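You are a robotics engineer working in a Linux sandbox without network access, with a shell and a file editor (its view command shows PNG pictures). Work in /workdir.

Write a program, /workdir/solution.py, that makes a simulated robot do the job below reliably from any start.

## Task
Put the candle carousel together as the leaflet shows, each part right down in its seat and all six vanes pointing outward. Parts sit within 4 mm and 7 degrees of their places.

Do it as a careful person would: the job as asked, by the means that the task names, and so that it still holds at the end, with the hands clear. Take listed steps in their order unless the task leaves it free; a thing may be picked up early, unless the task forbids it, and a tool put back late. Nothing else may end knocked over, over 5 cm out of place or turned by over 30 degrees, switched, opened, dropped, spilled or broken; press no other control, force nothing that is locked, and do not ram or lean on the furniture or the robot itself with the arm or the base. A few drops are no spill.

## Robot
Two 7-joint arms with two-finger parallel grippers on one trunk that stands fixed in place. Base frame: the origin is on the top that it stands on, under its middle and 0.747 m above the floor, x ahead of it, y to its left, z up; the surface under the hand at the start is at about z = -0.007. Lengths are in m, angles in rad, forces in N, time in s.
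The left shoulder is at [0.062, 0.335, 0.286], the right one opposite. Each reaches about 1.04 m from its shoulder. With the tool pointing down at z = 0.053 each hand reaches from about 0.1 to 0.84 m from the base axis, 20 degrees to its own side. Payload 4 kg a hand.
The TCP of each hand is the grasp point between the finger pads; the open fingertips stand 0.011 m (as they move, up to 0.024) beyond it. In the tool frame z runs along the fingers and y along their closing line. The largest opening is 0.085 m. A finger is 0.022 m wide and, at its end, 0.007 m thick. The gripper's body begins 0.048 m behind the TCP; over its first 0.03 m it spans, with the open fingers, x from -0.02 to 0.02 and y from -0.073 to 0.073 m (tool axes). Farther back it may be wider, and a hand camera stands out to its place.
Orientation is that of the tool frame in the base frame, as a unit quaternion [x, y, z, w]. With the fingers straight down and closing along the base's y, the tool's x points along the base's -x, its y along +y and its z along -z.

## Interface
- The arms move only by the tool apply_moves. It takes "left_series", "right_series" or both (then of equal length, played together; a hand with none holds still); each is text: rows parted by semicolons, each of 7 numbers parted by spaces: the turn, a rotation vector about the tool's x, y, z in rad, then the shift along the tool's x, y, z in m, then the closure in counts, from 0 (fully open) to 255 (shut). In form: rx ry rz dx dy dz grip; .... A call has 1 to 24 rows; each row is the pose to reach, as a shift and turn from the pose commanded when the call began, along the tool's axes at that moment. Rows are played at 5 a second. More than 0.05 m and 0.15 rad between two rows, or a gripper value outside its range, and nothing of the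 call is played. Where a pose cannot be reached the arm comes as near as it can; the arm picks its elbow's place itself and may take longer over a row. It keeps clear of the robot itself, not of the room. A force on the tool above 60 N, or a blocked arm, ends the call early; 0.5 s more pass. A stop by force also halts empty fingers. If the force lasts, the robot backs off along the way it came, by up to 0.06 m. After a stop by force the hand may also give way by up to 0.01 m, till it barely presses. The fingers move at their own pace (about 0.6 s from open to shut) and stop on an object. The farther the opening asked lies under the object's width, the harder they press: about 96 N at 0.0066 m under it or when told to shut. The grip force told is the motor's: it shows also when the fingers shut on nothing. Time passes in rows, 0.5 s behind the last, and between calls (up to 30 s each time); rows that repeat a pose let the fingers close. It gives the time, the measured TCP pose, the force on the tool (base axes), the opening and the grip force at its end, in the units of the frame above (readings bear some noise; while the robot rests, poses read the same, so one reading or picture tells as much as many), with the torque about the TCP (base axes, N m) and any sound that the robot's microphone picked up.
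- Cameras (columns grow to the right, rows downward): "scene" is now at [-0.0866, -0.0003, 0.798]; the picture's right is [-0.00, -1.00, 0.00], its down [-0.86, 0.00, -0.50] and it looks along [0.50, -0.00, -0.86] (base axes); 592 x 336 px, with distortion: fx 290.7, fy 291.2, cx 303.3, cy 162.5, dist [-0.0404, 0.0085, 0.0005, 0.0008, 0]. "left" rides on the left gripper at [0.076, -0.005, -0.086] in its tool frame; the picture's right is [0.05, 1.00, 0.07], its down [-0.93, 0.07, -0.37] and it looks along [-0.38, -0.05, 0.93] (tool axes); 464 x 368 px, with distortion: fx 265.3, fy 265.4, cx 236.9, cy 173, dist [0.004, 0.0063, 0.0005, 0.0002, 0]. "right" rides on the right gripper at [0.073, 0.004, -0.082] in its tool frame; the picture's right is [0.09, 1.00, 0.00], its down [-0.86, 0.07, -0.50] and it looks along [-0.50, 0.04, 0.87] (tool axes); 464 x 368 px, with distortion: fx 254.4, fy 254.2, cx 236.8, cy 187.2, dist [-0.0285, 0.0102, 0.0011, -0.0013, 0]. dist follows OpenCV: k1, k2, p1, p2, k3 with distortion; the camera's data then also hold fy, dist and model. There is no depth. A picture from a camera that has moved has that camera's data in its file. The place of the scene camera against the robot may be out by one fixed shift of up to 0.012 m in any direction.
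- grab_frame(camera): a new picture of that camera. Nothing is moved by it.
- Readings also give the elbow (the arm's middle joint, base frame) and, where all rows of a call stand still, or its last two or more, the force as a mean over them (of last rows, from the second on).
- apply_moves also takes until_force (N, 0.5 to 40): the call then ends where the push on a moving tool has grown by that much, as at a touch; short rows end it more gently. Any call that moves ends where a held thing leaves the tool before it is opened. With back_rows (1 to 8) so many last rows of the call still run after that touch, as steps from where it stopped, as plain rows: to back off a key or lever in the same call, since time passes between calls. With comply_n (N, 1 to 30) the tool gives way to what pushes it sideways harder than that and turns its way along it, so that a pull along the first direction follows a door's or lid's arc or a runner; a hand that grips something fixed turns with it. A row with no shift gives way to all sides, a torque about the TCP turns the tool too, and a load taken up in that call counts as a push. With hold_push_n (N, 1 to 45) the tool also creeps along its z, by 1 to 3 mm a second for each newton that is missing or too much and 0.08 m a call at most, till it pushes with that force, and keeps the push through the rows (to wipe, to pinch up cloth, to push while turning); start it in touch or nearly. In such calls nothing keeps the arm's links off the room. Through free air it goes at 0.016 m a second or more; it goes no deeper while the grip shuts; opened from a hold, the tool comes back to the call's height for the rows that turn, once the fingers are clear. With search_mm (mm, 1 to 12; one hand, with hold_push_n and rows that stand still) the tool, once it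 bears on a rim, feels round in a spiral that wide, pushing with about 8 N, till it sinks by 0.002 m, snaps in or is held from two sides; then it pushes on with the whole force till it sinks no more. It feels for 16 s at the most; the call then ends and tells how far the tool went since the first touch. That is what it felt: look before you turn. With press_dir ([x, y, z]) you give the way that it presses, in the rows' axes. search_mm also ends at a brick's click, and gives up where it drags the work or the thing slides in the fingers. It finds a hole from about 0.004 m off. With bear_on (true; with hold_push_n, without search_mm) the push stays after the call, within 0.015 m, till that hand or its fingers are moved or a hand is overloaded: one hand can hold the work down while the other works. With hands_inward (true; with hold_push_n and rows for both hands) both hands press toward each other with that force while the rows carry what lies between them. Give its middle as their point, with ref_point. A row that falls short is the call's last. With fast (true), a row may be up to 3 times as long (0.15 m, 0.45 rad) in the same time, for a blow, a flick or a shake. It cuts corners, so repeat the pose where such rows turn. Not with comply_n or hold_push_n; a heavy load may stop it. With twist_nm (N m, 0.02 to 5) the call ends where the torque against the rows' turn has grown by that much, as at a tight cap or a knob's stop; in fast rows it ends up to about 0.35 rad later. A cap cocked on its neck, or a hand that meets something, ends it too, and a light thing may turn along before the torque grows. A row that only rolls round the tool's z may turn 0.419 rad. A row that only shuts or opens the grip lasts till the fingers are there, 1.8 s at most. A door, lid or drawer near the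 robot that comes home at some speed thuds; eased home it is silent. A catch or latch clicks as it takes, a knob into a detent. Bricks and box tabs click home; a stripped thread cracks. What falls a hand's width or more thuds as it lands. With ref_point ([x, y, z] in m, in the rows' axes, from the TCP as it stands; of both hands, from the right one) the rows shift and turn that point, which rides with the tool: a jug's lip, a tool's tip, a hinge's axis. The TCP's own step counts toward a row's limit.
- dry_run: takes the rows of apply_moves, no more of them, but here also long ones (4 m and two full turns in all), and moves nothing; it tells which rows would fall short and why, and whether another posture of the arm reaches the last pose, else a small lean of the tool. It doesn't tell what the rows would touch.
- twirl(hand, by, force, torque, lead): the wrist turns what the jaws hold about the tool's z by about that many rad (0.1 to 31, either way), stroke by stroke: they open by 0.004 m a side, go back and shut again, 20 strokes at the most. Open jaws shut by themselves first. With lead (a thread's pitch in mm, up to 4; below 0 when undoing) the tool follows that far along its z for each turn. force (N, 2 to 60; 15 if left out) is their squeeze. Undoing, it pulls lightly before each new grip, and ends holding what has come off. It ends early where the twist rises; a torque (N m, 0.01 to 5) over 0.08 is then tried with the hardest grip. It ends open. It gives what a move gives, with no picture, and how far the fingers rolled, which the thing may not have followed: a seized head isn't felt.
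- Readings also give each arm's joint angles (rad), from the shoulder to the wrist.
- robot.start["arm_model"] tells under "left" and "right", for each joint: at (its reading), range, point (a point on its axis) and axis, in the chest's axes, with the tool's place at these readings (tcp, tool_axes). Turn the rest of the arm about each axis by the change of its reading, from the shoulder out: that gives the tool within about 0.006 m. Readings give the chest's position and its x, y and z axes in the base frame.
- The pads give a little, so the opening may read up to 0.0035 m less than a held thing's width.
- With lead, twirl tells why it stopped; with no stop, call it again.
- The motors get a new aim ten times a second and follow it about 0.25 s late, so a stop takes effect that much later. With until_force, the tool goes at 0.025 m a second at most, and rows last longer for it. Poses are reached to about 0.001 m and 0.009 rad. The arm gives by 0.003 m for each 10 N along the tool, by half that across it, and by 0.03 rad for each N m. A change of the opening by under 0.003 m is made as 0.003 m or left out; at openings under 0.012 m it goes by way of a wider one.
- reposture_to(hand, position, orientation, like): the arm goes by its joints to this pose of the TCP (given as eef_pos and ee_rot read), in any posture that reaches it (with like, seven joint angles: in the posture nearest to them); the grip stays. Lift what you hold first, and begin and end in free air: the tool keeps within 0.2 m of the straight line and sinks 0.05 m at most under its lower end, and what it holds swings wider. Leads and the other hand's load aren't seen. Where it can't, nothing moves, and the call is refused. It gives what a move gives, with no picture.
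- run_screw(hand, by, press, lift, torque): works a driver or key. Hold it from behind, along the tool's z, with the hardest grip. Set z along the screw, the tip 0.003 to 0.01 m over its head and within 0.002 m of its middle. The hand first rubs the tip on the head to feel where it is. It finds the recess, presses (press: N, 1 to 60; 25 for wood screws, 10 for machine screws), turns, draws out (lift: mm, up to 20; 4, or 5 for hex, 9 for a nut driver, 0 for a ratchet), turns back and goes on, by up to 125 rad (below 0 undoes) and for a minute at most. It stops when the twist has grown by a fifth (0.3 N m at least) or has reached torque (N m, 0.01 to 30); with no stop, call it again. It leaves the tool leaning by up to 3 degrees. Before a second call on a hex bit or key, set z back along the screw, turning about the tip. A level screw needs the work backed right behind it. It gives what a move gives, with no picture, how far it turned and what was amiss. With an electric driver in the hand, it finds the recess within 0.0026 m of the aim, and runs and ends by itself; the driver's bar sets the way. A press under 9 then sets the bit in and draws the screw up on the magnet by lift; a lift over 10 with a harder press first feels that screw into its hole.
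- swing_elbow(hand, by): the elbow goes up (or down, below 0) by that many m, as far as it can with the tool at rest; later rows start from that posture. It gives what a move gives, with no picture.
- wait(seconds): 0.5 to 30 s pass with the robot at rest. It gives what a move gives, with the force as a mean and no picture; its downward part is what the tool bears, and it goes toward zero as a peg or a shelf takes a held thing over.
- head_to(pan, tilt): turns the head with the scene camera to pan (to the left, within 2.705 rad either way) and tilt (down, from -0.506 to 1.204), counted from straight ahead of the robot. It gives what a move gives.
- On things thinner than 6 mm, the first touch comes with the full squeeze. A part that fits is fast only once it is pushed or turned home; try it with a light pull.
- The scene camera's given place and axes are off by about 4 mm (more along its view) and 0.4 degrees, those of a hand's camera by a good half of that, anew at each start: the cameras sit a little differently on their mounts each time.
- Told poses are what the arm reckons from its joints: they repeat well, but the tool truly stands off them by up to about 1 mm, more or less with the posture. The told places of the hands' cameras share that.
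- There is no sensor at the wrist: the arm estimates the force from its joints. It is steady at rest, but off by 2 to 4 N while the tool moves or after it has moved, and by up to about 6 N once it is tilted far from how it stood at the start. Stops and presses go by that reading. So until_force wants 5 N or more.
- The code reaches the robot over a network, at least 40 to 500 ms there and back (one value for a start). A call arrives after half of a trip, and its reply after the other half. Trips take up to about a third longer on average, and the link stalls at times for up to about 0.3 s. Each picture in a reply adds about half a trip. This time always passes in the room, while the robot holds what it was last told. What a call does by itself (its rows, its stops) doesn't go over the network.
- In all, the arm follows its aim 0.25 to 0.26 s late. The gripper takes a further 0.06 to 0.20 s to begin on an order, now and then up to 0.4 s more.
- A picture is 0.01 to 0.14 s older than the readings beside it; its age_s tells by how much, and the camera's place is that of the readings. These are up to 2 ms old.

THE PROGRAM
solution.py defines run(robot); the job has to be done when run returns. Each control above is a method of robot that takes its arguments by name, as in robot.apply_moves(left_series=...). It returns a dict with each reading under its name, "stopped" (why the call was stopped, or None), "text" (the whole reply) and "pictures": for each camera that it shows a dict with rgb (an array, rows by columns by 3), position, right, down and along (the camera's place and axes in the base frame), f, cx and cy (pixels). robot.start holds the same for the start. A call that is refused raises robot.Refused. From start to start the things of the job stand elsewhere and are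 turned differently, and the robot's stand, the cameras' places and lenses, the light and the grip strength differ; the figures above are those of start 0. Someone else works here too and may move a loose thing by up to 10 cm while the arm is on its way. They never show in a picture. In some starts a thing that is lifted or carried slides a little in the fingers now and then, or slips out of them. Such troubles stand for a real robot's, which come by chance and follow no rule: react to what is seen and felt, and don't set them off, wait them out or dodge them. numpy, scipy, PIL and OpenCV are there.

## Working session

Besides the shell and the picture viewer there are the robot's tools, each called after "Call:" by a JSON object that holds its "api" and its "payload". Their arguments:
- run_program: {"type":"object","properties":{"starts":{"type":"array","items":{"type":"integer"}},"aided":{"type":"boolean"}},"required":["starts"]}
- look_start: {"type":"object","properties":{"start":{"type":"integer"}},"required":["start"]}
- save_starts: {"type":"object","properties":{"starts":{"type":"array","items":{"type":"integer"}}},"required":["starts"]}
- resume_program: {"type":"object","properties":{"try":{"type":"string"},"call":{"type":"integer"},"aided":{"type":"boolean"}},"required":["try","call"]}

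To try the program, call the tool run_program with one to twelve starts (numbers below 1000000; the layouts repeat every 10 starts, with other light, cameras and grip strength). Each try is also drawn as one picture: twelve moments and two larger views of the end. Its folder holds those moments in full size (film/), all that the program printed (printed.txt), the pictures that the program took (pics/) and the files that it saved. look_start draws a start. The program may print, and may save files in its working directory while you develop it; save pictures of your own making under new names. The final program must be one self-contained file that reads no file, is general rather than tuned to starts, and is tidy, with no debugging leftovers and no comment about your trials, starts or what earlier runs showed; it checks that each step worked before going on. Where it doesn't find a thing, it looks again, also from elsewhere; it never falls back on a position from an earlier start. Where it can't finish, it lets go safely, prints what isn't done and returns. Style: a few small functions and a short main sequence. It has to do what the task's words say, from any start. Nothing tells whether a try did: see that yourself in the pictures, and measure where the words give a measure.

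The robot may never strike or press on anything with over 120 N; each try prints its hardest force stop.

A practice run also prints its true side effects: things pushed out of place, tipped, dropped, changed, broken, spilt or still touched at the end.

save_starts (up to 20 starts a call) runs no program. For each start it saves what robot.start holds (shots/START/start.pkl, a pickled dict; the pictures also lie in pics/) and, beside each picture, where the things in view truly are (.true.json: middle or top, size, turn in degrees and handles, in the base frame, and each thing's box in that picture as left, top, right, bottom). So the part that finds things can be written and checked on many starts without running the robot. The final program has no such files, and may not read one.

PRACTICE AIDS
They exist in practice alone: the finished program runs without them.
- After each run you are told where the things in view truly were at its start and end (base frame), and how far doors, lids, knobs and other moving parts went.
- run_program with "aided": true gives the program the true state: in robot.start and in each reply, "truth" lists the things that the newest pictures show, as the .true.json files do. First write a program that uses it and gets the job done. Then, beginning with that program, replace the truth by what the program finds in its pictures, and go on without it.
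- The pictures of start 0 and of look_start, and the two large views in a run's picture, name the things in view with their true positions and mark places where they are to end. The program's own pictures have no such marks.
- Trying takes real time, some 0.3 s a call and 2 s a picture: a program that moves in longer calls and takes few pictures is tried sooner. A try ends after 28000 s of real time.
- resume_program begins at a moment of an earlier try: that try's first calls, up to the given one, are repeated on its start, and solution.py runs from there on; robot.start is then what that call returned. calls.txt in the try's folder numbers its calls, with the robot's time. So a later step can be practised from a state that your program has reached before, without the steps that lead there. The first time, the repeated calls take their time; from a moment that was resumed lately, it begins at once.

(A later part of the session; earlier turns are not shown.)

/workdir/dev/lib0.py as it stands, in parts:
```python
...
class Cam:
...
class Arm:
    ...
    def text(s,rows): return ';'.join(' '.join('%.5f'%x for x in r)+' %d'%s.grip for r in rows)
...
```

Call:
{"api": "run_program", "payload": {"starts": [1], "aided": true}}

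```text
start 1: the program ran to its end; ended at 28 s after 23 calls; force stops 0; side effects: none; picture: runs/003_start1/film.png
truly, at the start (base frame, m): carousel base middle [0.416, -0.053, 0.018], turned 146.0 degrees; turntable middle [0.205, 0.044, 0.073], turned 164.0 degrees; toy fir middle [0.159, 0.152, 0.027], turned -58.0 degrees; toy snowman middle [0.124, -0.099, 0.026], turned 76.0 degrees; turned post middle [0.332, 0.106, 0.062], turned 157.0 degrees; turned post middle [0.41, 0.163, 0.062], turned 121.0 degrees; cross beam middle [0.538, 0.043, 0.003], turned 143.0 degrees; small candle middle [0.363, 0.151, 0.031], turned 129.0 degrees; small candle middle [0.262, 0.178, 0.031], turned 129.0 degrees; small candle middle [0.327, 0.244, 0.031], turned 141.0 degrees; small candle middle [0.304, 0.159, 0.031], turned 167.0 degrees; vane hub middle [0.528, -0.196, 0.01], turned -47.0 degrees; vane middle [0.768, -0.17, 0.019], turned -46.0 degrees; vane middle [0.729, -0.208, 0.019], turned -46.0 degrees; vane middle [0.69, -0.245, 0.019], turned -46.0 degrees; vane middle [0.651, -0.282, 0.019], turned -46.0 degrees
truly, at the end (base frame, m): carousel base middle [0.416, -0.053, 0.018], turned 146.0 degrees; turntable middle [0.205, 0.044, 0.073], turned 164.0 degrees; toy fir middle [0.159, 0.152, 0.027], turned -58.0 degrees; toy snowman middle [0.124, -0.099, 0.026], turned 76.0 degrees; turned post middle [0.332, 0.106, 0.062], turned 157.0 degrees; turned post middle [0.41, 0.163, 0.062], turned 121.0 degrees; cross beam middle [0.538, 0.043, 0.003], turned 143.0 degrees; small candle middle [0.363, 0.151, 0.031], turned 129.0 degrees; small candle middle [0.262, 0.178, 0.031], turned 129.0 degrees; small candle middle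 [0.327, 0.244, 0.031], turned 141.0 degrees; small candle middle [0.304, 0.159, 0.031], turned 167.0 degrees; vane hub middle [0.528, -0.196, 0.01], turned -47.0 degrees; vane middle [0.768, -0.17, 0.019], turned -46.0 degrees; vane middle [0.729, -0.208, 0.019], turned -46.0 degrees; vane middle [0.69, -0.245, 0.019], turned -46.0 degrees; vane middle [0.651, -0.282, 0.019], turned -46.0 degrees
 1.4, 2.909]
taken dict_keys(['stopped', 'text', 'taken', 'truth', 'pictures']) [{'name': 'carousel base', 'centre': [0.416, -0.053, 0.018], 'size': [0.205, 0.18, 0.041], 'yaw': 146.0, 'tilt': 0, 'foot_top_z': [-0.002, 0.039]}, {'name': 'turntable', 'centre': [0.205, 0.044, 0.073], 'size': [0.096, 0.096, 0.152], 'yaw': 164.0, 'tilt': 0, 'foot_top_z': [-0.002, 0.149]}, {'name': 'toy fir', 'centre': [0.159, 0.152, 0.027], 'size': [0.027, 0.027, 0.06], 'yaw': -58.0, 'tilt': 0, 'foot_top_z': [-0.002, 0.057]}, {'name': 'toy snowman', 'centre': [0.124, -0.099, 0.026], 'size': [0.025, 0.025, 0.057], 'yaw': 76.0, 'tilt': 0, 'foot_top_z': [-0.002, 0.054]}, {'name': 'turned post', 'centre': [0.332, 0.106, 0.062], 'size': [0.019, 0.019, 0.129], 'yaw': 157.0, 'tilt': 0, 'foot_top_z': [-0.002, 0.126]}, {'name': 'turned post', 'centre': [0.41, 0.163, 0.062], 'size': [0.019, 0.019, 0.129], 'yaw': 121.0, 'tilt': 0, 'foot_top_z': [-0.002, 0.126]}, {'name': 'cross beam', 'centre': [0.538, 0.043, 0.003], 'size': [0.181, 0.025, 0.012], 'yaw': 143.0, 'tilt': 0, 'foot_top_z': [-0.002, 0.009]}, {'name': 'small candle', 'centre': [0.363, 0.151, 0.031], 'size': [0.013, 0.013, 0.067], 'yaw': 129.0, 'tilt': 0, 'foot_top_z': [-0.002, 0.065]}, {'name': 'small candle', 'centre': [0.262, 0.178, 0.031], 'size': [0.013, 0.013, 0.067], 'yaw': 129.0, 'tilt': 0, 'foot_top_z': [-0.002, 0.065]}, {'name': 'small candle',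 'centre': [0.327, 0.244, 0.031], 'size': [0.013, 0.013, 0.067], 'yaw': 141.0, 'tilt': 0, 'foot_top_z': [-0.002, 0.065]}, {'name': 'small candle', 'centre': [0.304, 0.159, 0.031], 'size': [0.013, 0.013, 0.067], 'yaw': 167.0, 'tilt': 0, 'foot_top_z': [-0.002, 0.065]}, {'name': 'vane hub', 'centre': [0.528, -0.196, 0.01], 'size': [0.056, 0.064, 0.025], 'yaw': -47.0, 'tilt': 0, 'foot_top_z': [-0.002, 0.023]}, {'name': 'vane', 'centre': [0.768, -0.17, 0.019], 'size': [0.105, 0.041, 0.032], 'yaw': -46.0, 'tilt': 3, 'foot_top_z': [0.001, 0.037]}, {'name': 'vane', 'centre': [0.729, -0.208, 0.019], 'size': [0.105, 0.041, 0.032], 'yaw': -46.0, 'tilt': 3, 'foot_top_z': [0.001, 0.037]}, {'name': 'vane', 'centre': [0.69, -0.245, 0.019], 'size': [0.105, 0.041, 0.032], 'yaw': -46.0, 'tilt': 3, 'foot_top_z': [0.001, 0.037]}, {'name': 'vane', 'centre': [0.651, -0.282, 0.019], 'size': [0.105, 0.041, 0.032], 'yaw': -46.0, 'tilt': 3, 'foot_top_z': [0.001, 0.037]}]
right go err [-1.   0.7 -0.5] [-0.004  0.004 -0.004] None F [-0.4  0.6  2.1] t 27.9 [-0.087, 0.735, -1.107, 1.37, 0.651, 1.428, 2.138]
```

```bash
cd /workdir; ls runs/003_start1 runs/003_start1/pics | head -80 | tr '\n' ' '; cut -c1-330 runs/003_start1/printed.txt | head -70; head -c 900 runs/003_start1/calls.txt; python3 -c "
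import pickle
from PIL import Image
def g(n): 
    o=pickle.load(open(f'runs/003_start1/{n}.pkl','rb')); return Image.fromarray(o['pictures']['right']['rgb'])
g('leaf').resize((464*3,368*3),Image.LANCZOS).save('v/a.png')
im=Image.new('RGB',(464*4,368*4))
for i,k in enumerate([0,1,3,2]): im.paste(g('leaf%d'%k).resize((928,736),Image.LANCZOS),((i%2)*928,(i//2)*736))
im.save('v/b.png')
"
```

```text
runs/003_start1: base.pkl beam.pkl calls.txt film film.png hub.pkl leaf.pkl leaf0.pkl leaf1.pkl leaf2.pkl leaf3.pkl pics printed.txt rack.pkl rack2.pkl solution.py  runs/003_start1/pics: 000_left.json 000_left.png 000_right.json 000_right.png 000_scene.json 000_scene.png 003_right.json 003_right.png 006_right.json 006_right.png 008_right.json 008_right.png 010_right.json 010_right.png 012_right.json 012_right.png 016_right.json 016_right.png 019_right.json 019_right.png 021_right.json 021_right.png 023_right.json 023_right.png 026_right.json 026_right.png left go err [-0.8  0.1  0.3] [-0.004 -0.004  0.002] None F [ 0.9 -0.7 -0.6] t 2.4 [-1.639, 0.269, -1.676, 1.782, 0.271, 1.391, 3.053]
clock: 2.4
left_eef_pos: [0.3492, 0.4001, 0.3303]
left_ee_rot: [-0.001, 1.0, -0.002, 0.002]
left_contact_force: [0.9, -0.7, -0.6]
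left_ft_torque: [0.23, 0.04, 0.04]
left_finger_gap: 0.0853
left_grip_force: 0.0
left_joint angles: [-1.639, 0.269, -1.676, 1.782, 0.271, 1.391, 3.053]
left_elbow: [0.0399, 0.4349, 0.693]
right_eef_pos: [0.4789, -0.2568, 0.2981]
right_ee_rot: [0.0, 1.0, 0.0, 0.0]
right_contact_force: [0.0, 0.3, 1.2]
right_ft_torque: [-0.11, -0.04, 0.07]
right_finger_gap: 0.0853
right_grip_force: 0.1
right_joint angles: [-0.604, 0.637, -1.361, 1.511, 0.623, 1.494, 2.379]
right_elbow: [0.2563, -0.4781, 0.628]
left joints allow a turn about the tool's z of: [1.047, -6.283]
chest position: [-0.0002, 0.0001, 0.2857]
chest axes: [[1.0, 0.0, 0.0], [0.0, 1.0, 0.0], [0.0, 0.0, 1.0]]
head pan, tilt: [-0.276, 0.962] dict_keys(['stopped', 'text', 'clock', 'left_eef_pos', 'left_ee_rot', 'left_contact_force', 'left_ft_torque', 'left_finger_gap', 'left_grip_force', 'left_joint angles', 'left_elbow', 'right_eef_pos', 'right_ee_rot', 'right_contact_force', 'right_ft_torque', 'right_finger_gap', 'right_grip_force', 
right go err [-44.7  26.6  47.3] [ 0.4077 -0.7093 -0.4341] None F [ 1.3 -1.9  0.3] t 4.9 [0.096, 0.899, -0.494, 0.911, 0.541, 2.054, 3.054]
right go err [-69.4 216.1  74. ] [ 0.2735 -0.5968 -0.4617] None F [ 1.1 -0.1  0.1] t 5.9 [0.094, 0.899, -0.494, 0.92, 0.552, 2.049, 3.06]
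right go err [110.4 102.8  64.2] [ 0.2482 -0.5351 -0.411 ] None F [ 2.1 -0.2  0.9] t 7.0 [0.058, 0.908, -0.56, 1.007, 0.604, 2.049, 3.061]
right go err [12.1  9.2 23.8] [ 0.0361 -0.098  -0.0646] None F [ 1.8 -1.3  0.4] t 9.1 [0.068, 1.21, -0.658, 1.351, 0.845, 2.049, 3.058]
right go err [-183.3  107.4   22.8] [ 0.0374 -0.1004 -0.0648] None F [ 2.6 -1.7  1. ] t 10.1 [0.066, 1.21, -0.658, 1.349, 0.848, 2.047, 3.06]
right go err [ 1.  -0.6  1.2] [-0.0018  0.0008 -0.003 ] None F [-0.7  0.8  0.3] t 14.0 [-0.243, 0.456, -0.628, 1.552, 0.279, 1.227, 1.908]
right go err [ 0.2  1.7 -1. ] [-0.0003  0.0045  0.0007] None F [-0.2  0.3  2.1] t 15.7 [-0.166, 0.84, -0.506, 1.428, 0.443, 0.993, 1.899]
right go err [-0.4 -1.1 -0.2] [ 0.0065 -0.0061 -0.004 ] None F [0.6 0.1 1.7] t 19.1 [-0.564, 1.314, -1.433, 1.377, 1.29, 1.48, 3.054]
right go err [-1.2  0.1 -0.1] [-0.008  0.002  0.   ] None F [0.1 0.7 2. ] t 21.0 [-0.248, 0.974, -0.948, 1.625, 0.902, 1.04, 2.152]
right go err [-0.8 -0.2  1.1] [ 0.004 -0.004  0.002] None F [0.5 0.1 1. ] t 22.8 [0.038, 0.827, -1.011, 1.642, 0.768, 1.114, 1.881]
right go err [-0.1  0.   0.5] [0.0054 0.0026 0.0067] None F [0.6 1.8 1.4] t 25.5 [0.253, 1.164, -1.087, 1.038, 0.965, 1.4, 2.909]
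taken dict_keys(['stopped', 'text', 'taken', 'truth', 'pictures']) [{'name': 'carousel base', 'centre': [0.416, -0.053, 0.018], 'size': [0.205, 0.18, 0.041], 'yaw': 146.0, 'tilt': 0, 'foot_top_z': [-0.002, 0.039]}, {'name': 'turntable', 'centre': [0.205, 0.044, 0.073], 'size': [0.096, 0.096, 0.152], 'yaw': 164.0, 'tilt': 0, 'foo
right go err [-1.   0.7 -0.5] [-0.004  0.004 -0.004] None F [-0.4  0.6  2.1] t 27.9 [-0.087, 0.735, -1.107, 1.37, 0.651, 1.428, 2.138]
1 2.4 s apply_moves
2 4.9 s apply_moves
3 5.0 s grab_frame
4 5.9 s apply_moves
5 6.1 s grab_frame
6 7.0 s apply_moves
7 7.1 s grab_frame
8 9.1 s apply_moves
9 9.2 s grab_frame
10 10.1 s apply_moves
11 10.3 s grab_frame
12 14.0 s apply_moves
13 15.7 s apply_moves
14 15.8 s grab_frame
15 19.1 s apply_moves
16 19.3 s grab_frame
17 21.0 s apply_moves
18 21.1 s grab_frame
19 22.8 s apply_moves
20 23.0 s grab_frame
21 25.5 s apply_moves
22 25.6 s grab_frame
23 27.9 s apply_moves
```

View /workdir/v/a.png

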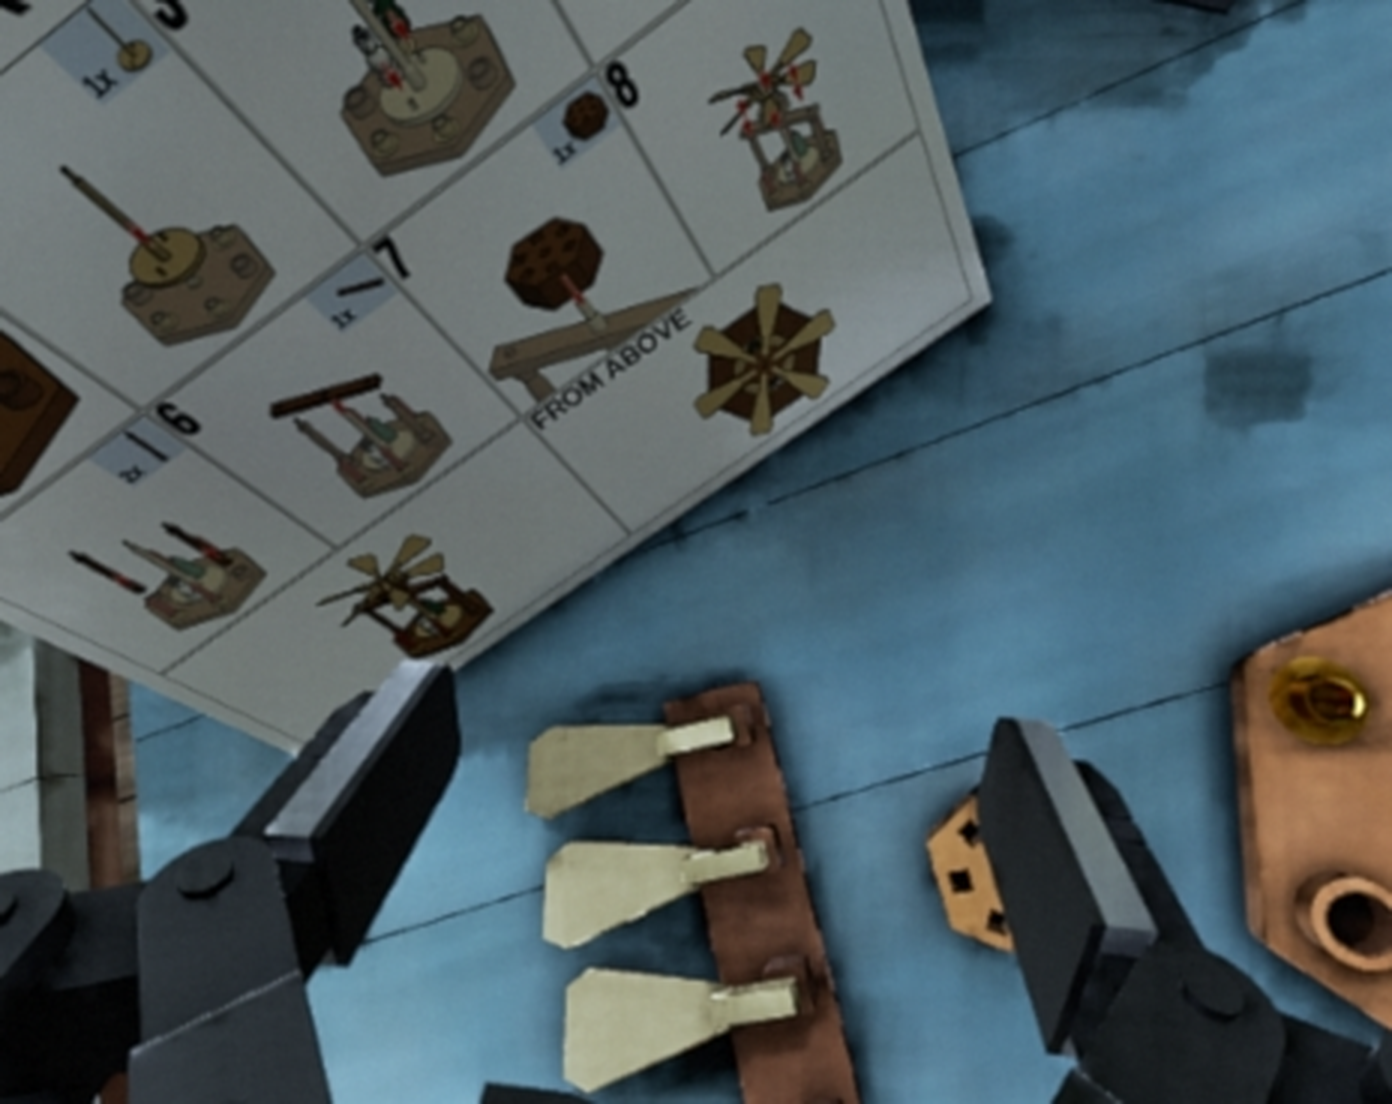

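View /workdir/v/b.png

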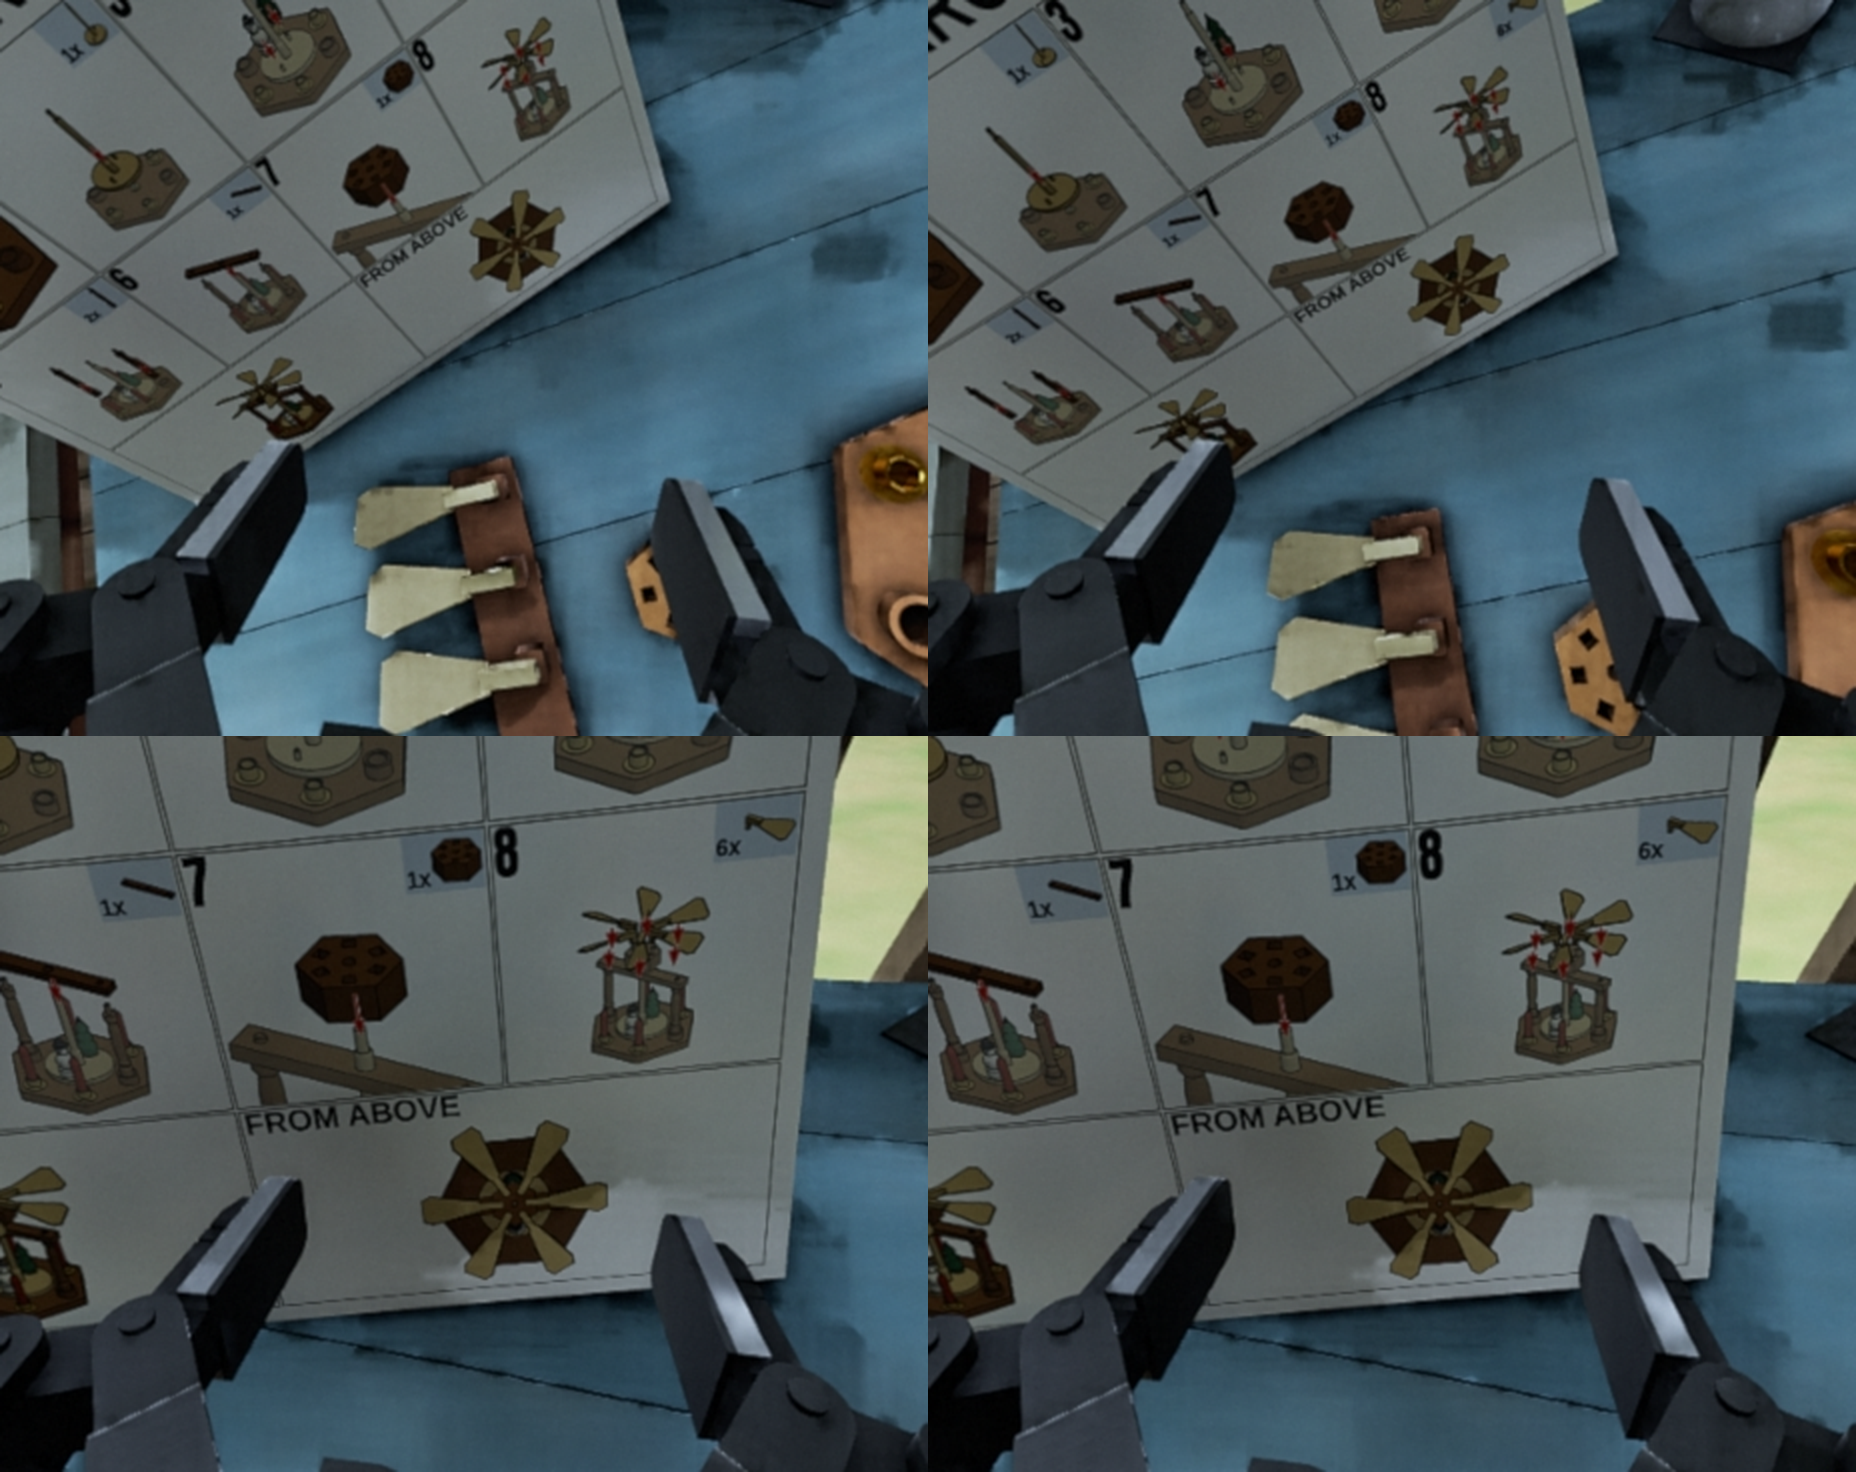

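```bash
cd /workdir && cat > dev/mont.py <<'EOF'
import sys,pickle,glob
from PIL import Image, ImageDraw
def load(n):
    if n.endswith('.pkl'):
        o=pickle.load(open(n,'rb')); return Image.fromarray(list(o['pictures'].values())[0]['rgb'])
    return Image.open(n).convert('RGB')
out,cols,sc=sys.argv[1],int(sys.argv[2]),float(sys.argv[3]); fs=sys.argv[4:]
crop=None
if fs[0].startswith('crop='): crop=[int(x) for x in fs[0][5:].split(',')]; fs=fs[1:]
ims=[load(f) for f in fs]
if crop: ims=[i.crop(crop) for i in ims]
w=int(max(i.width for i in ims)*sc); h=int(max(i.height for i in ims)*sc)
im=Image.new('RGB',(w*cols,h*-(-len(ims)//cols)))
for k,i in enumerate(ims):
    i=i.resize((int(i.width*sc),int(i.height*sc)),Image.LANCZOS); ImageDraw.Draw(i).text((3,3),fs[k].split('/')[-1],fill=(255,255,0))
    im.paste(i,((k%cols)*w,(k//cols)*h))
im.save(out)
EOF
python3 dev/mont.py v/a.png 2 1.8 runs/003_start1/{rack,rack2,hub,base}.pkl
```

```text
(no output)
```

View /workdir/v/a.png

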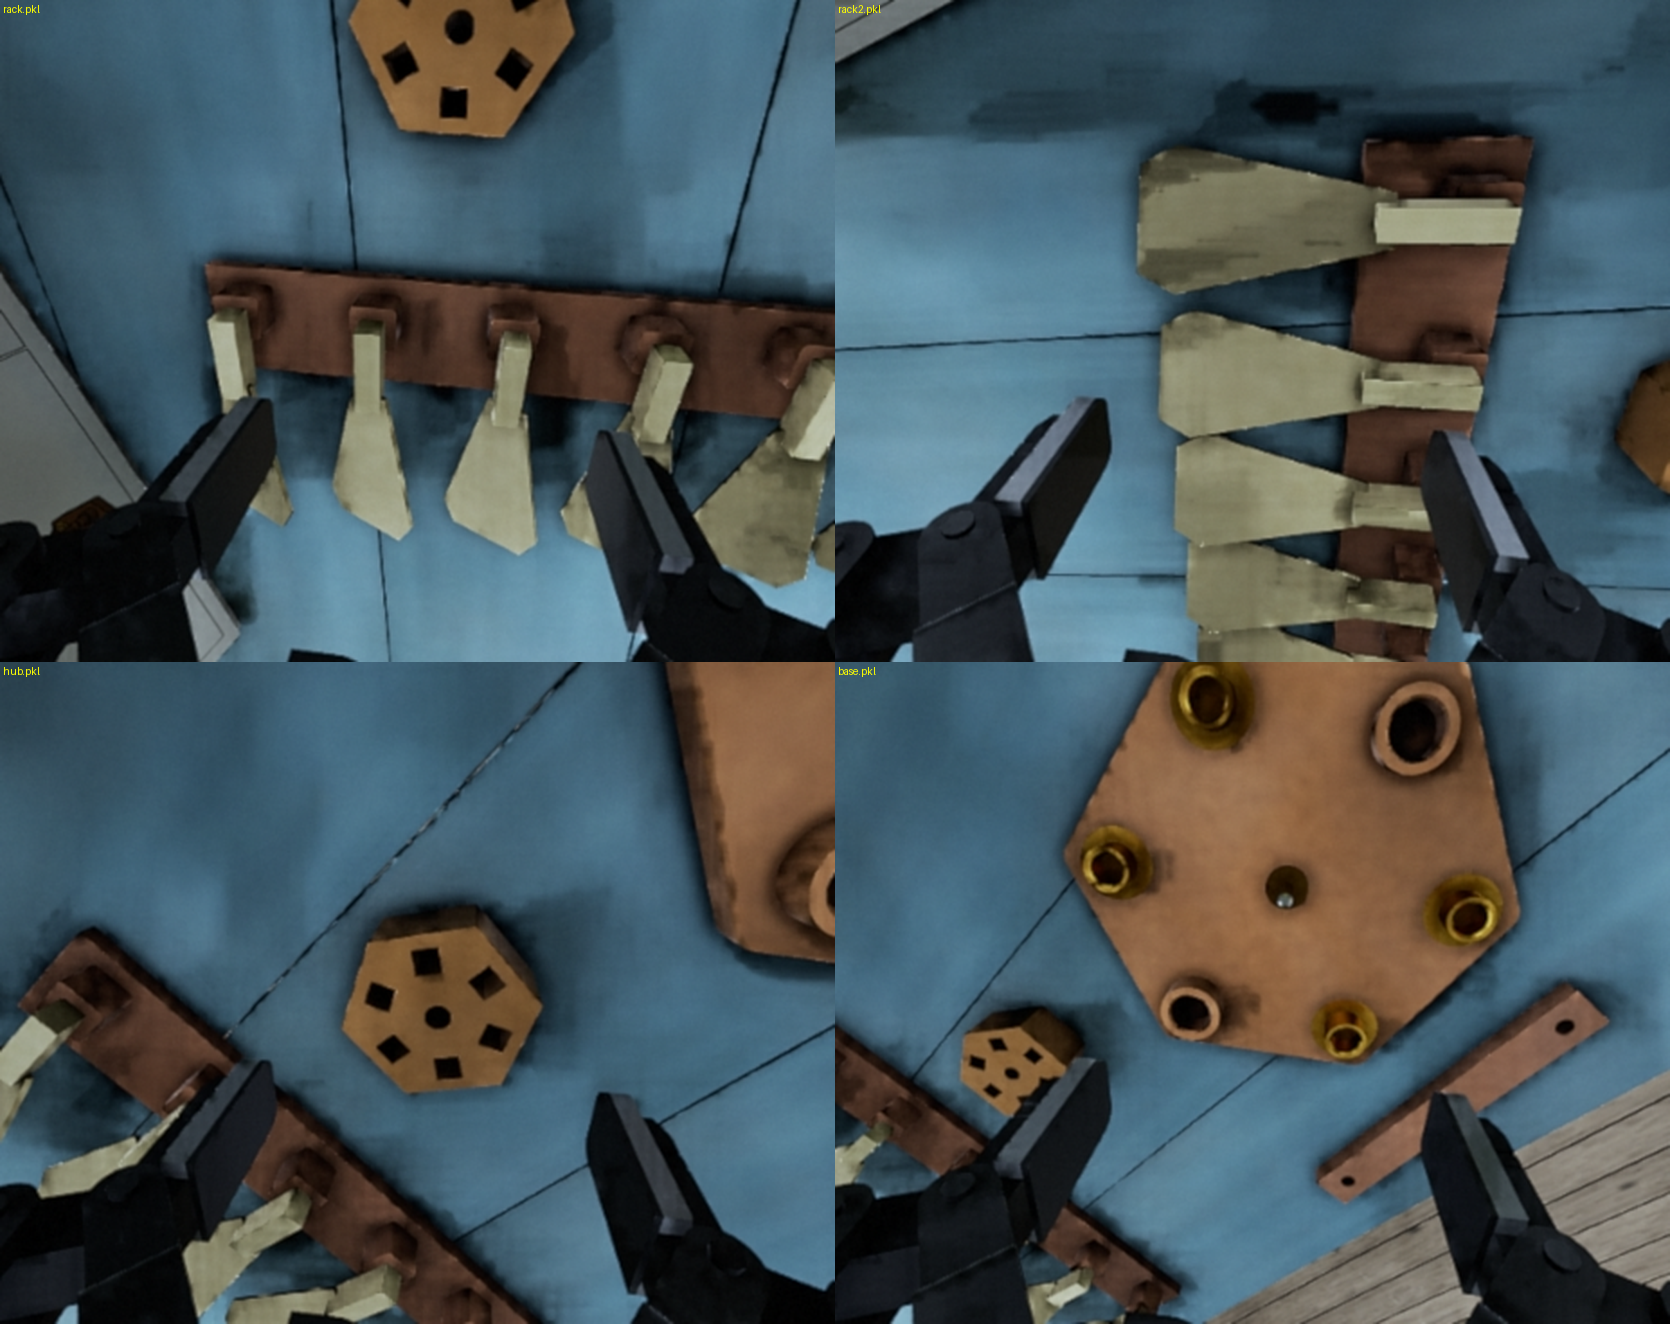

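View /workdir/runs/003_start1/film.png

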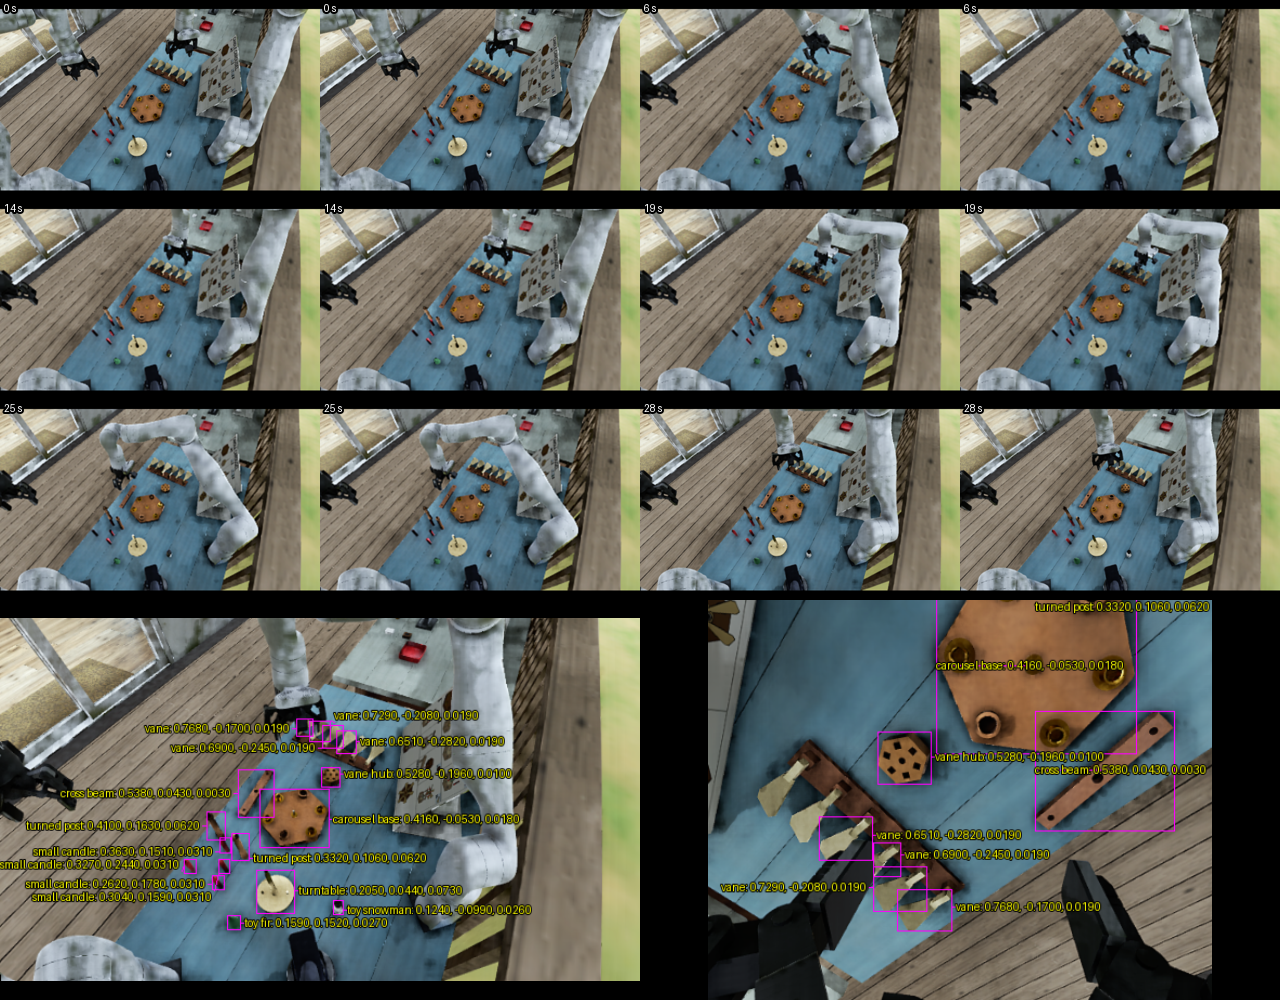

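```bash
cd /workdir && ls -la runs/003_start1/film | head -30; grep -a dict_keys runs/003_start1/printed.txt | head -1 | cut -c250-; python3 -c "
import pickle
o=pickle.load(open('runs/003_start1/hub.pkl','rb')); print(o['text'],o['taken'],{k:v for k,v in o['pictures']['right'].items() if k!='rgb'})
import sys; sys.path.insert(0,'dev')
from lib0 import *
np.set_printoptions(precision=3,suppress=True,linewidth=200)
for s in range(20):
    o=pickle.load(open(f'shots/{s}/start.pkl','rb'))
    out=[]
    for h in ('left','right'):
        c=Cam(o['pictures'][h]); R=Rot.from_quat(o[h+'_ee_rot']).as_matrix(); out+=[R.T@(c.p-o[h+'_eef_pos']),R.T@c.R[:,2],c.K[0,0]]
    print(s,*out,o['pictures']['scene']['position'],o['pictures']['scene']['f'])
"
```

```text
total 3824
drwxr-xr-x 2 agent agent   4096 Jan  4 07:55 .
drwxr-xr-x 4 agent agent   4096 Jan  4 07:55 ..
-rw-r--r-- 1 agent agent 344742 Jan  1  1970 00_0s.png
-rw-r--r-- 1 agent agent 344742 Jan  1  1970 01_0s.png
-rw-r--r-- 1 agent agent 312884 Jan  1  1970 02_6s.png
-rw-r--r-- 1 agent agent 312884 Jan  1  1970 03_6s.png
-rw-r--r-- 1 agent agent 311304 Jan  1  1970 04_14s.png
-rw-r--r-- 1 agent agent 311304 Jan  1  1970 05_14s.png
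-rw-r--r-- 1 agent agent 312032 Jan  1  1970 06_19s.png
-rw-r--r-- 1 agent agent 312032 Jan  1  1970 07_19s.png
-rw-r--r-- 1 agent agent 314330 Jan  1  1970 08_25s.png
-rw-r--r-- 1 agent agent 314330 Jan  1  1970 09_25s.png
-rw-r--r-- 1 agent agent 342054 Jan  1  1970 10_28s.png
-rw-r--r-- 1 agent agent 342054 Jan  1  1970 11_28s.png
right_contact_force', 'right_ft_torque', 'right_finger_gap', 'right_grip_force', 'right_joint angles', 'right_elbow', "left joints allow a turn about the tool's z of", 'chest position', 'chest axes', 'head pan, tilt', 'truth', 'pictures']) [] 1.1739983558654785
taken  {'position': array([ 0.4569, -0.1933,  0.1452]), 'right': array([-0.0484,  0.9938, -0.0993]), 'down': array([0.9085, 0.0852, 0.4092]), 'along': array([ 0.4151, -0.0704, -0.9071]), 'f': 254.1, 'cx': 234.8, 'cy': 174.4, 'fy': 253.7, 'dist': array([ 0.0326, -0.0083, -0.0004,  0.0006,  0.    ]), 'model': 'radial', 'age_s': 0.032}
0 [ 0.077 -0.006 -0.085] [-0.376 -0.047  0.926] 265.3 [ 0.074  0.004 -0.082] [-0.495  0.044  0.868] 254.4 [-0.087 -0.     0.798] 290.7
1 [ 0.077  0.004 -0.082] [-0.454 -0.005  0.891] 287.0 [ 0.082  0.002 -0.085] [-0.416 -0.065  0.907] 254.1 [-0.083 -0.022  0.804] 295.9
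2 [ 0.078  0.005 -0.081] [-0.36  -0.033  0.932] 312.5 [ 0.083  0.005 -0.085] [-0.391  0.062  0.918] 280.8 [-0.097  0.013  0.79 ] 279.2
3 [ 0.077  0.    -0.079] [-0.354 -0.004  0.935] 279.0 [ 0.073 -0.001 -0.082] [-0.45  -0.014  0.893] 318.2 [-0.087 -0.019  0.8  ] 233.9
4 [ 0.078 -0.002 -0.085] [-0.46  -0.065  0.885] 280.0 [ 0.076  0.003 -0.088] [-0.392  0.063  0.918] 276.2 [-0.085 -0.015  0.801] 251.7
5 [ 0.081 -0.002 -0.083] [-0.501 -0.     0.865] 267.9 [ 0.077  0.005 -0.085] [-0.483  0.044  0.875] 281.9 [-0.089 -0.015  0.797] 258.1
6 [ 0.078 -0.004 -0.082] [-0.376 -0.068  0.924] 294.0 [ 0.083 -0.003 -0.082] [-0.47  -0.044  0.882] 266.6 [-0.104 -0.034  0.791] 275.2
7 [ 0.082 -0.    -0.083] [-0.362 -0.05   0.931] 266.9 [ 0.083  0.002 -0.083] [-0.459 -0.059  0.886] 255.4 [-0.09  -0.016  0.796] 257.1
8 [ 0.08  -0.005 -0.081] [-0.404 -0.026  0.914] 307.0 [ 0.08   0.004 -0.083] [-0.456 -0.038  0.889] 257.2 [-0.088 -0.014  0.798] 215.9
9 [ 0.078 -0.003 -0.081] [-0.398  0.009  0.917] 290.8 [ 0.079 -0.003 -0.082] [-0.504 -0.061  0.861] 303.8 [-0.088 -0.014  0.798] 288.6
10 [ 0.082  0.005 -0.084] [-0.397  0.039  0.917] 247.3 [ 0.079  0.005 -0.086] [-0.49   0.042  0.871] 293.5 [-0.088 -0.017  0.798] 250.6
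11 [ 0.08   0.003 -0.083] [-0.363 -0.022  0.931] 300.5 [ 0.081  0.    -0.081] [-0.411 -0.011  0.911] 278.4 [-0.086  0.005  0.799] 283.8
12 [ 0.078 -0.003 -0.08 ] [-0.442 -0.04   0.896] 254.4 [ 0.084  0.    -0.087] [-0.433 -0.069  0.899] 292.7 [-0.086  0.003  0.798] 310.9
13 [ 0.08  -0.006 -0.083] [-0.386  0.04   0.922] 301.2 [ 0.074 -0.001 -0.082] [-0.474  0.016  0.88 ] 270.3 [-0.088  0.007  0.796] 221.4
14 [ 0.076 -0.003 -0.084] [-0.359 -0.059  0.931] 260.9 [ 0.08   0.001 -0.085] [-0.492  0.045  0.87 ] 275.3 [-0.089 -0.025  0.8  ] 256.2
15 [ 0.079 -0.    -0.082] [-0.503  0.041  0.864] 262.3 [ 0.082 -0.004 -0.084] [-0.437  0.065  0.897] 248.2 [-0.089 -0.016  0.797] 267.1
16 [ 0.075 -0.007 -0.08 ] [-0.494 -0.012  0.869] 303.6 [ 0.082 -0.004 -0.086] [-0.482 -0.052  0.875] 287.3 [-0.093 -0.029  0.797] 298.0
17 [ 0.078  0.001 -0.079] [-0.468  0.008  0.884] 302.3 [ 0.08   0.001 -0.085] [-0.382  0.004  0.924] 290.7 [-0.088 -0.008  0.797] 280.2
18 [ 0.082 -0.007 -0.082] [-0.478  0.018  0.878] 283.9 [ 0.078 -0.003 -0.085] [-0.441  0.037  0.897] 240.0 [-0.092 -0.023  0.796] 280.0
19 [ 0.08   0.002 -0.084] [-0.444  0.052  0.895] 276.3 [ 0.079 -0.003 -0.087] [-0.505 -0.016  0.863] 256.4 [-0.09   0.003  0.794] 226.3
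```

```bash
cd /workdir && cat > dev/kin.py <<'EOF'
def rot(v):
    return cv2.Rodrigues(np.asarray(v,float))[0]
def rotvec(R):
    return Rot.from_matrix(R).as_rotvec()
class Kin:
    def __init__(s,start,side):
        m=start['arm_model'][side]; C=np.array(start['chest axes']).T; c=np.array(start['chest position'])
        s.at=np.array(m['at']); s.lo,s.hi=np.array(m['range']).T
        s.pt=np.array(m['point'])@C.T+c; s.ax=np.array(m['axis'])@C.T; s.ax/=np.linalg.norm(s.ax,axis=1)[:,None]
        s.tcp=C@m['tcp']+c; s.R=C@np.array(m['tool_axes']).T
    def fk(s,q):
        R=np.eye(3); t=np.zeros(3); P=np.empty((7,3)); A=np.empty((7,3))
        for i in range(7):
            P[i]=R@s.pt[i]+t; A[i]=R@s.ax[i]
            r=rot(A[i]*(q[i]-s.at[i])); R=r@R; t=r@(t-P[i])+P[i]
        return R@s.tcp+t,R@s.R,P,A
EOF
python3 - <<'EOF'
exec(open('dev/lib0.py').read()); exec(open('dev/kin.py').read())
np.set_printoptions(precision=4,suppress=True,linewidth=200)
for st in (1,5):
  o=pickle.load(open(f'shots/{st}/start.pkl','rb'))
  for h in ('left','right'):
    k=Kin(o,h); p,R,P,A=k.fk(np.zeros(7)); print(h,p,R.ravel())
    if st==1: print(np.c_[P,A])
o=pickle.load(open(f'shots/1/start.pkl','rb'));k=Kin(o,'right')
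print(k.fk([-0.248, 0.974, -0.948, 1.625, 0.902, 1.04, 2.152])[:2])
print(k.fk([0.253, 1.164, -1.087, 1.038, 0.965, 1.4, 2.909])[0])
for st in range(20):
  o=pickle.load(open(f'shots/{st}/start.pkl','rb')); print(o['left_joint angles'],o['right_joint angles'],o['left_eef_pos'],o['right_eef_pos'])
EOF
```

```text
left [0.0599 0.3287 1.3304] [-1.      0.0001  0.     -0.0001 -1.     -0.      0.     -0.      1.    ]
[[ 0.0598  0.3301  0.1574  0.      0.     -1.    ]
 [ 0.0598  0.3355  0.2857 -0.0001  1.      0.    ]
 [ 0.0598  0.3419  0.4961  0.     -0.      1.    ]
 [ 0.0598  0.3355  0.7065 -0.0001  1.      0.    ]
 [ 0.0597  0.3291  0.9149 -0.      0.      1.    ]
 [ 0.0598  0.3289  1.0209 -0.0001  1.      0.    ]
 [ 0.0599  0.3287  1.1883  0.     -0.      1.    ]]
right [ 0.0596 -0.3287  1.3304] [-1.      0.0001 -0.0001 -0.0001 -1.     -0.0001 -0.0001 -0.0001  1.    ]
[[ 0.0598 -0.3299  0.1574  0.      0.      1.    ]
 [ 0.0598 -0.3353  0.2857 -0.      1.      0.    ]
 [ 0.0598 -0.3417  0.4961  0.0001  0.     -1.    ]
 [ 0.0598 -0.3353  0.7065  0.      1.      0.    ]
 [ 0.0597 -0.329   0.915   0.0001  0.     -1.    ]
 [ 0.0598 -0.3288  1.0209 -0.0001  1.      0.    ]
 [ 0.0597 -0.3286  1.1883  0.0001  0.0001 -1.    ]]
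left [0.0601 0.3286 1.3306] [-1.     -0.0004 -0.      0.0004 -1.     -0.     -0.     -0.      1.    ]
right [ 0.06   -0.3285  1.3306] [-1.     -0.0004  0.0001  0.0004 -1.      0.      0.0001  0.      1.    ]
(array([ 0.5385, -0.1949,  0.0602]), array([[-1.    ,  0.0002, -0.0012],
       [ 0.0002,  1.    , -0.0076],
       [ 0.0012, -0.0076, -1.    ]]))
[0.5601 0.0429 0.1005]
[0.291, 0.391, -0.387, 1.379, 0.148, 1.4, 2.464] [0.637, 0.517, 1.208, 1.518, -0.483, 1.44, -2.552] [0.4511, 0.0904, 0.3135] [0.4989, -0.3799, 0.296]
[-0.243, 0.553, -0.866, 1.47, 0.426, 1.314, 2.484] [-0.604, 0.635, -1.361, 1.511, 0.623, 1.494, 2.379] [0.5065, 0.1983, 0.2599] [0.4789, -0.2568, 0.2982]
[0.408, 0.492, -0.326, 1.421, 0.161, 1.255, 2.393] [0.539, 0.593, 1.143, 1.47, -0.541, 1.422, -2.524] [0.4577, 0.0485, 0.2516] [0.5271, -0.3894, 0.2723]
[-0.003, 0.37, -0.656, 1.569, 0.234, 1.283, 2.454] [-0.757, 0.531, -1.384, 1.494, 0.52, 1.541, 2.525] [0.4376, 0.1413, 0.2816] [0.457, -0.2939, 0.3371]
[-0.08, 0.351, -0.695, 1.639, 0.236, 1.236, 2.482] [0.548, 0.562, 1.136, 1.426, -0.506, 1.47, -2.566] [0.4307, 0.1597, 0.2714] [0.5252, -0.3839, 0.2944]
[0.853, 0.398, 0.059, 1.496, -0.024, 1.25, 2.351] [0.515, 0.476, 1.145, 1.716, -0.454, 1.25, -2.405] [0.3759, -0.0066, 0.2643] [0.4604, -0.4358, 0.2454]
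[0.386, 0.66, -0.325, 1.033, 0.199, 1.48, 2.477] [0.595, 0.548, 1.155, 1.545, -0.506, 1.381, -2.539] [0.5417, 0.0414, 0.2823] [0.5084, -0.3815, 0.2702]
[0.379, 0.653, -0.342, 0.981, 0.204, 1.538, 2.48] [0.478, 0.497, 1.112, 1.452, -0.445, 1.464, -2.51] [0.5416, 0.0431, 0.3027] [0.5027, -0.4225, 0.3075]
[0.291, 0.48, -0.44, 1.499, 0.213, 1.208, 2.379] [-0.724, 0.579, -1.216, 1.499, 0.545, 1.44, 2.632] [0.4542, 0.0723, 0.2405] [0.4923, -0.3297, 0.2939]
[0.396, 0.478, -0.333, 1.414, 0.159, 1.276, 2.402] [0.686, 0.534, 1.173, 1.62, -0.504, 1.328, -2.578] [0.4569, 0.0531, 0.26] [0.4966, -0.3556, 0.2571]
[0.447, 0.663, -0.243, 0.948, 0.148, 1.545, 2.499] [0.592, 0.464, 1.154, 1.721, -0.443, 1.253, -2.475] [0.5421, 0.0295, 0.3013] [0.4624, -0.4103, 0.2488]
[0.059, 0.387, -0.641, 1.47, 0.232, 1.361, 2.428] [-0.515, 0.71, -1.152, 1.435, 0.649, 1.408, 2.494] [0.4437, 0.1206, 0.3038] [0.5358, -0.2791, 0.2527]
[0.182, 0.429, -0.564, 1.415, 0.229, 1.363, 2.391] [0.688, 0.583, 1.176, 1.6, -0.553, 1.333, -2.576] [0.4507, 0.0906, 0.2967] [0.5094, -0.3444, 0.2469]
[-0.005, 0.391, -0.644, 1.648, 0.25, 1.187, 2.443] [-0.668, 0.644, -1.417, 1.543, 0.639, 1.499, 2.377] [0.4361, 0.1446, 0.2505] [0.4714, -0.2715, 0.298]
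[0.122, 0.401, -0.583, 1.473, 0.223, 1.333, 2.423] [-0.661, 0.524, -1.306, 1.454, 0.504, 1.541, 2.52] [0.4461, 0.1096, 0.2923] [0.4682, -0.2761, 0.3376]
[0.44, 0.473, -0.274, 1.391, 0.127, 1.297, 2.421] [0.504, 0.374, 1.117, 1.705, -0.351, 1.285, -2.456] [0.457, 0.0495, 0.267] [0.4399, -0.4462, 0.2747]
[0.382, 0.504, -0.354, 1.47, 0.182, 1.201, 2.381] [0.784, 0.365, 1.429, 1.614, -0.361, 1.48, -2.471] [0.4568, 0.0537, 0.2333] [0.4271, -0.417, 0.3364]
[0.389, 0.656, -0.344, 0.916, 0.206, 1.599, 2.482] [0.511, 0.602, 1.145, 1.541, -0.557, 1.358, -2.456] [0.5419, 0.0407, 0.3214] [0.5176, -0.4089, 0.2503]
[0.178, 0.639, -0.538, 1.251, 0.319, 1.333, 2.443] [-0.745, 0.632, -1.464, 1.564, 0.63, 1.511, 2.403] [0.5352, 0.0895, 0.2445] [0.4608, -0.2885, 0.3051]
[0.077, 0.398, -0.583, 1.59, 0.23, 1.223, 2.443] [0.562, 0.572, 1.164, 1.651, -0.545, 1.286, -2.438] [0.4414, 0.1285, 0.2595] [0.4949, -0.4034, 0.2353]
```

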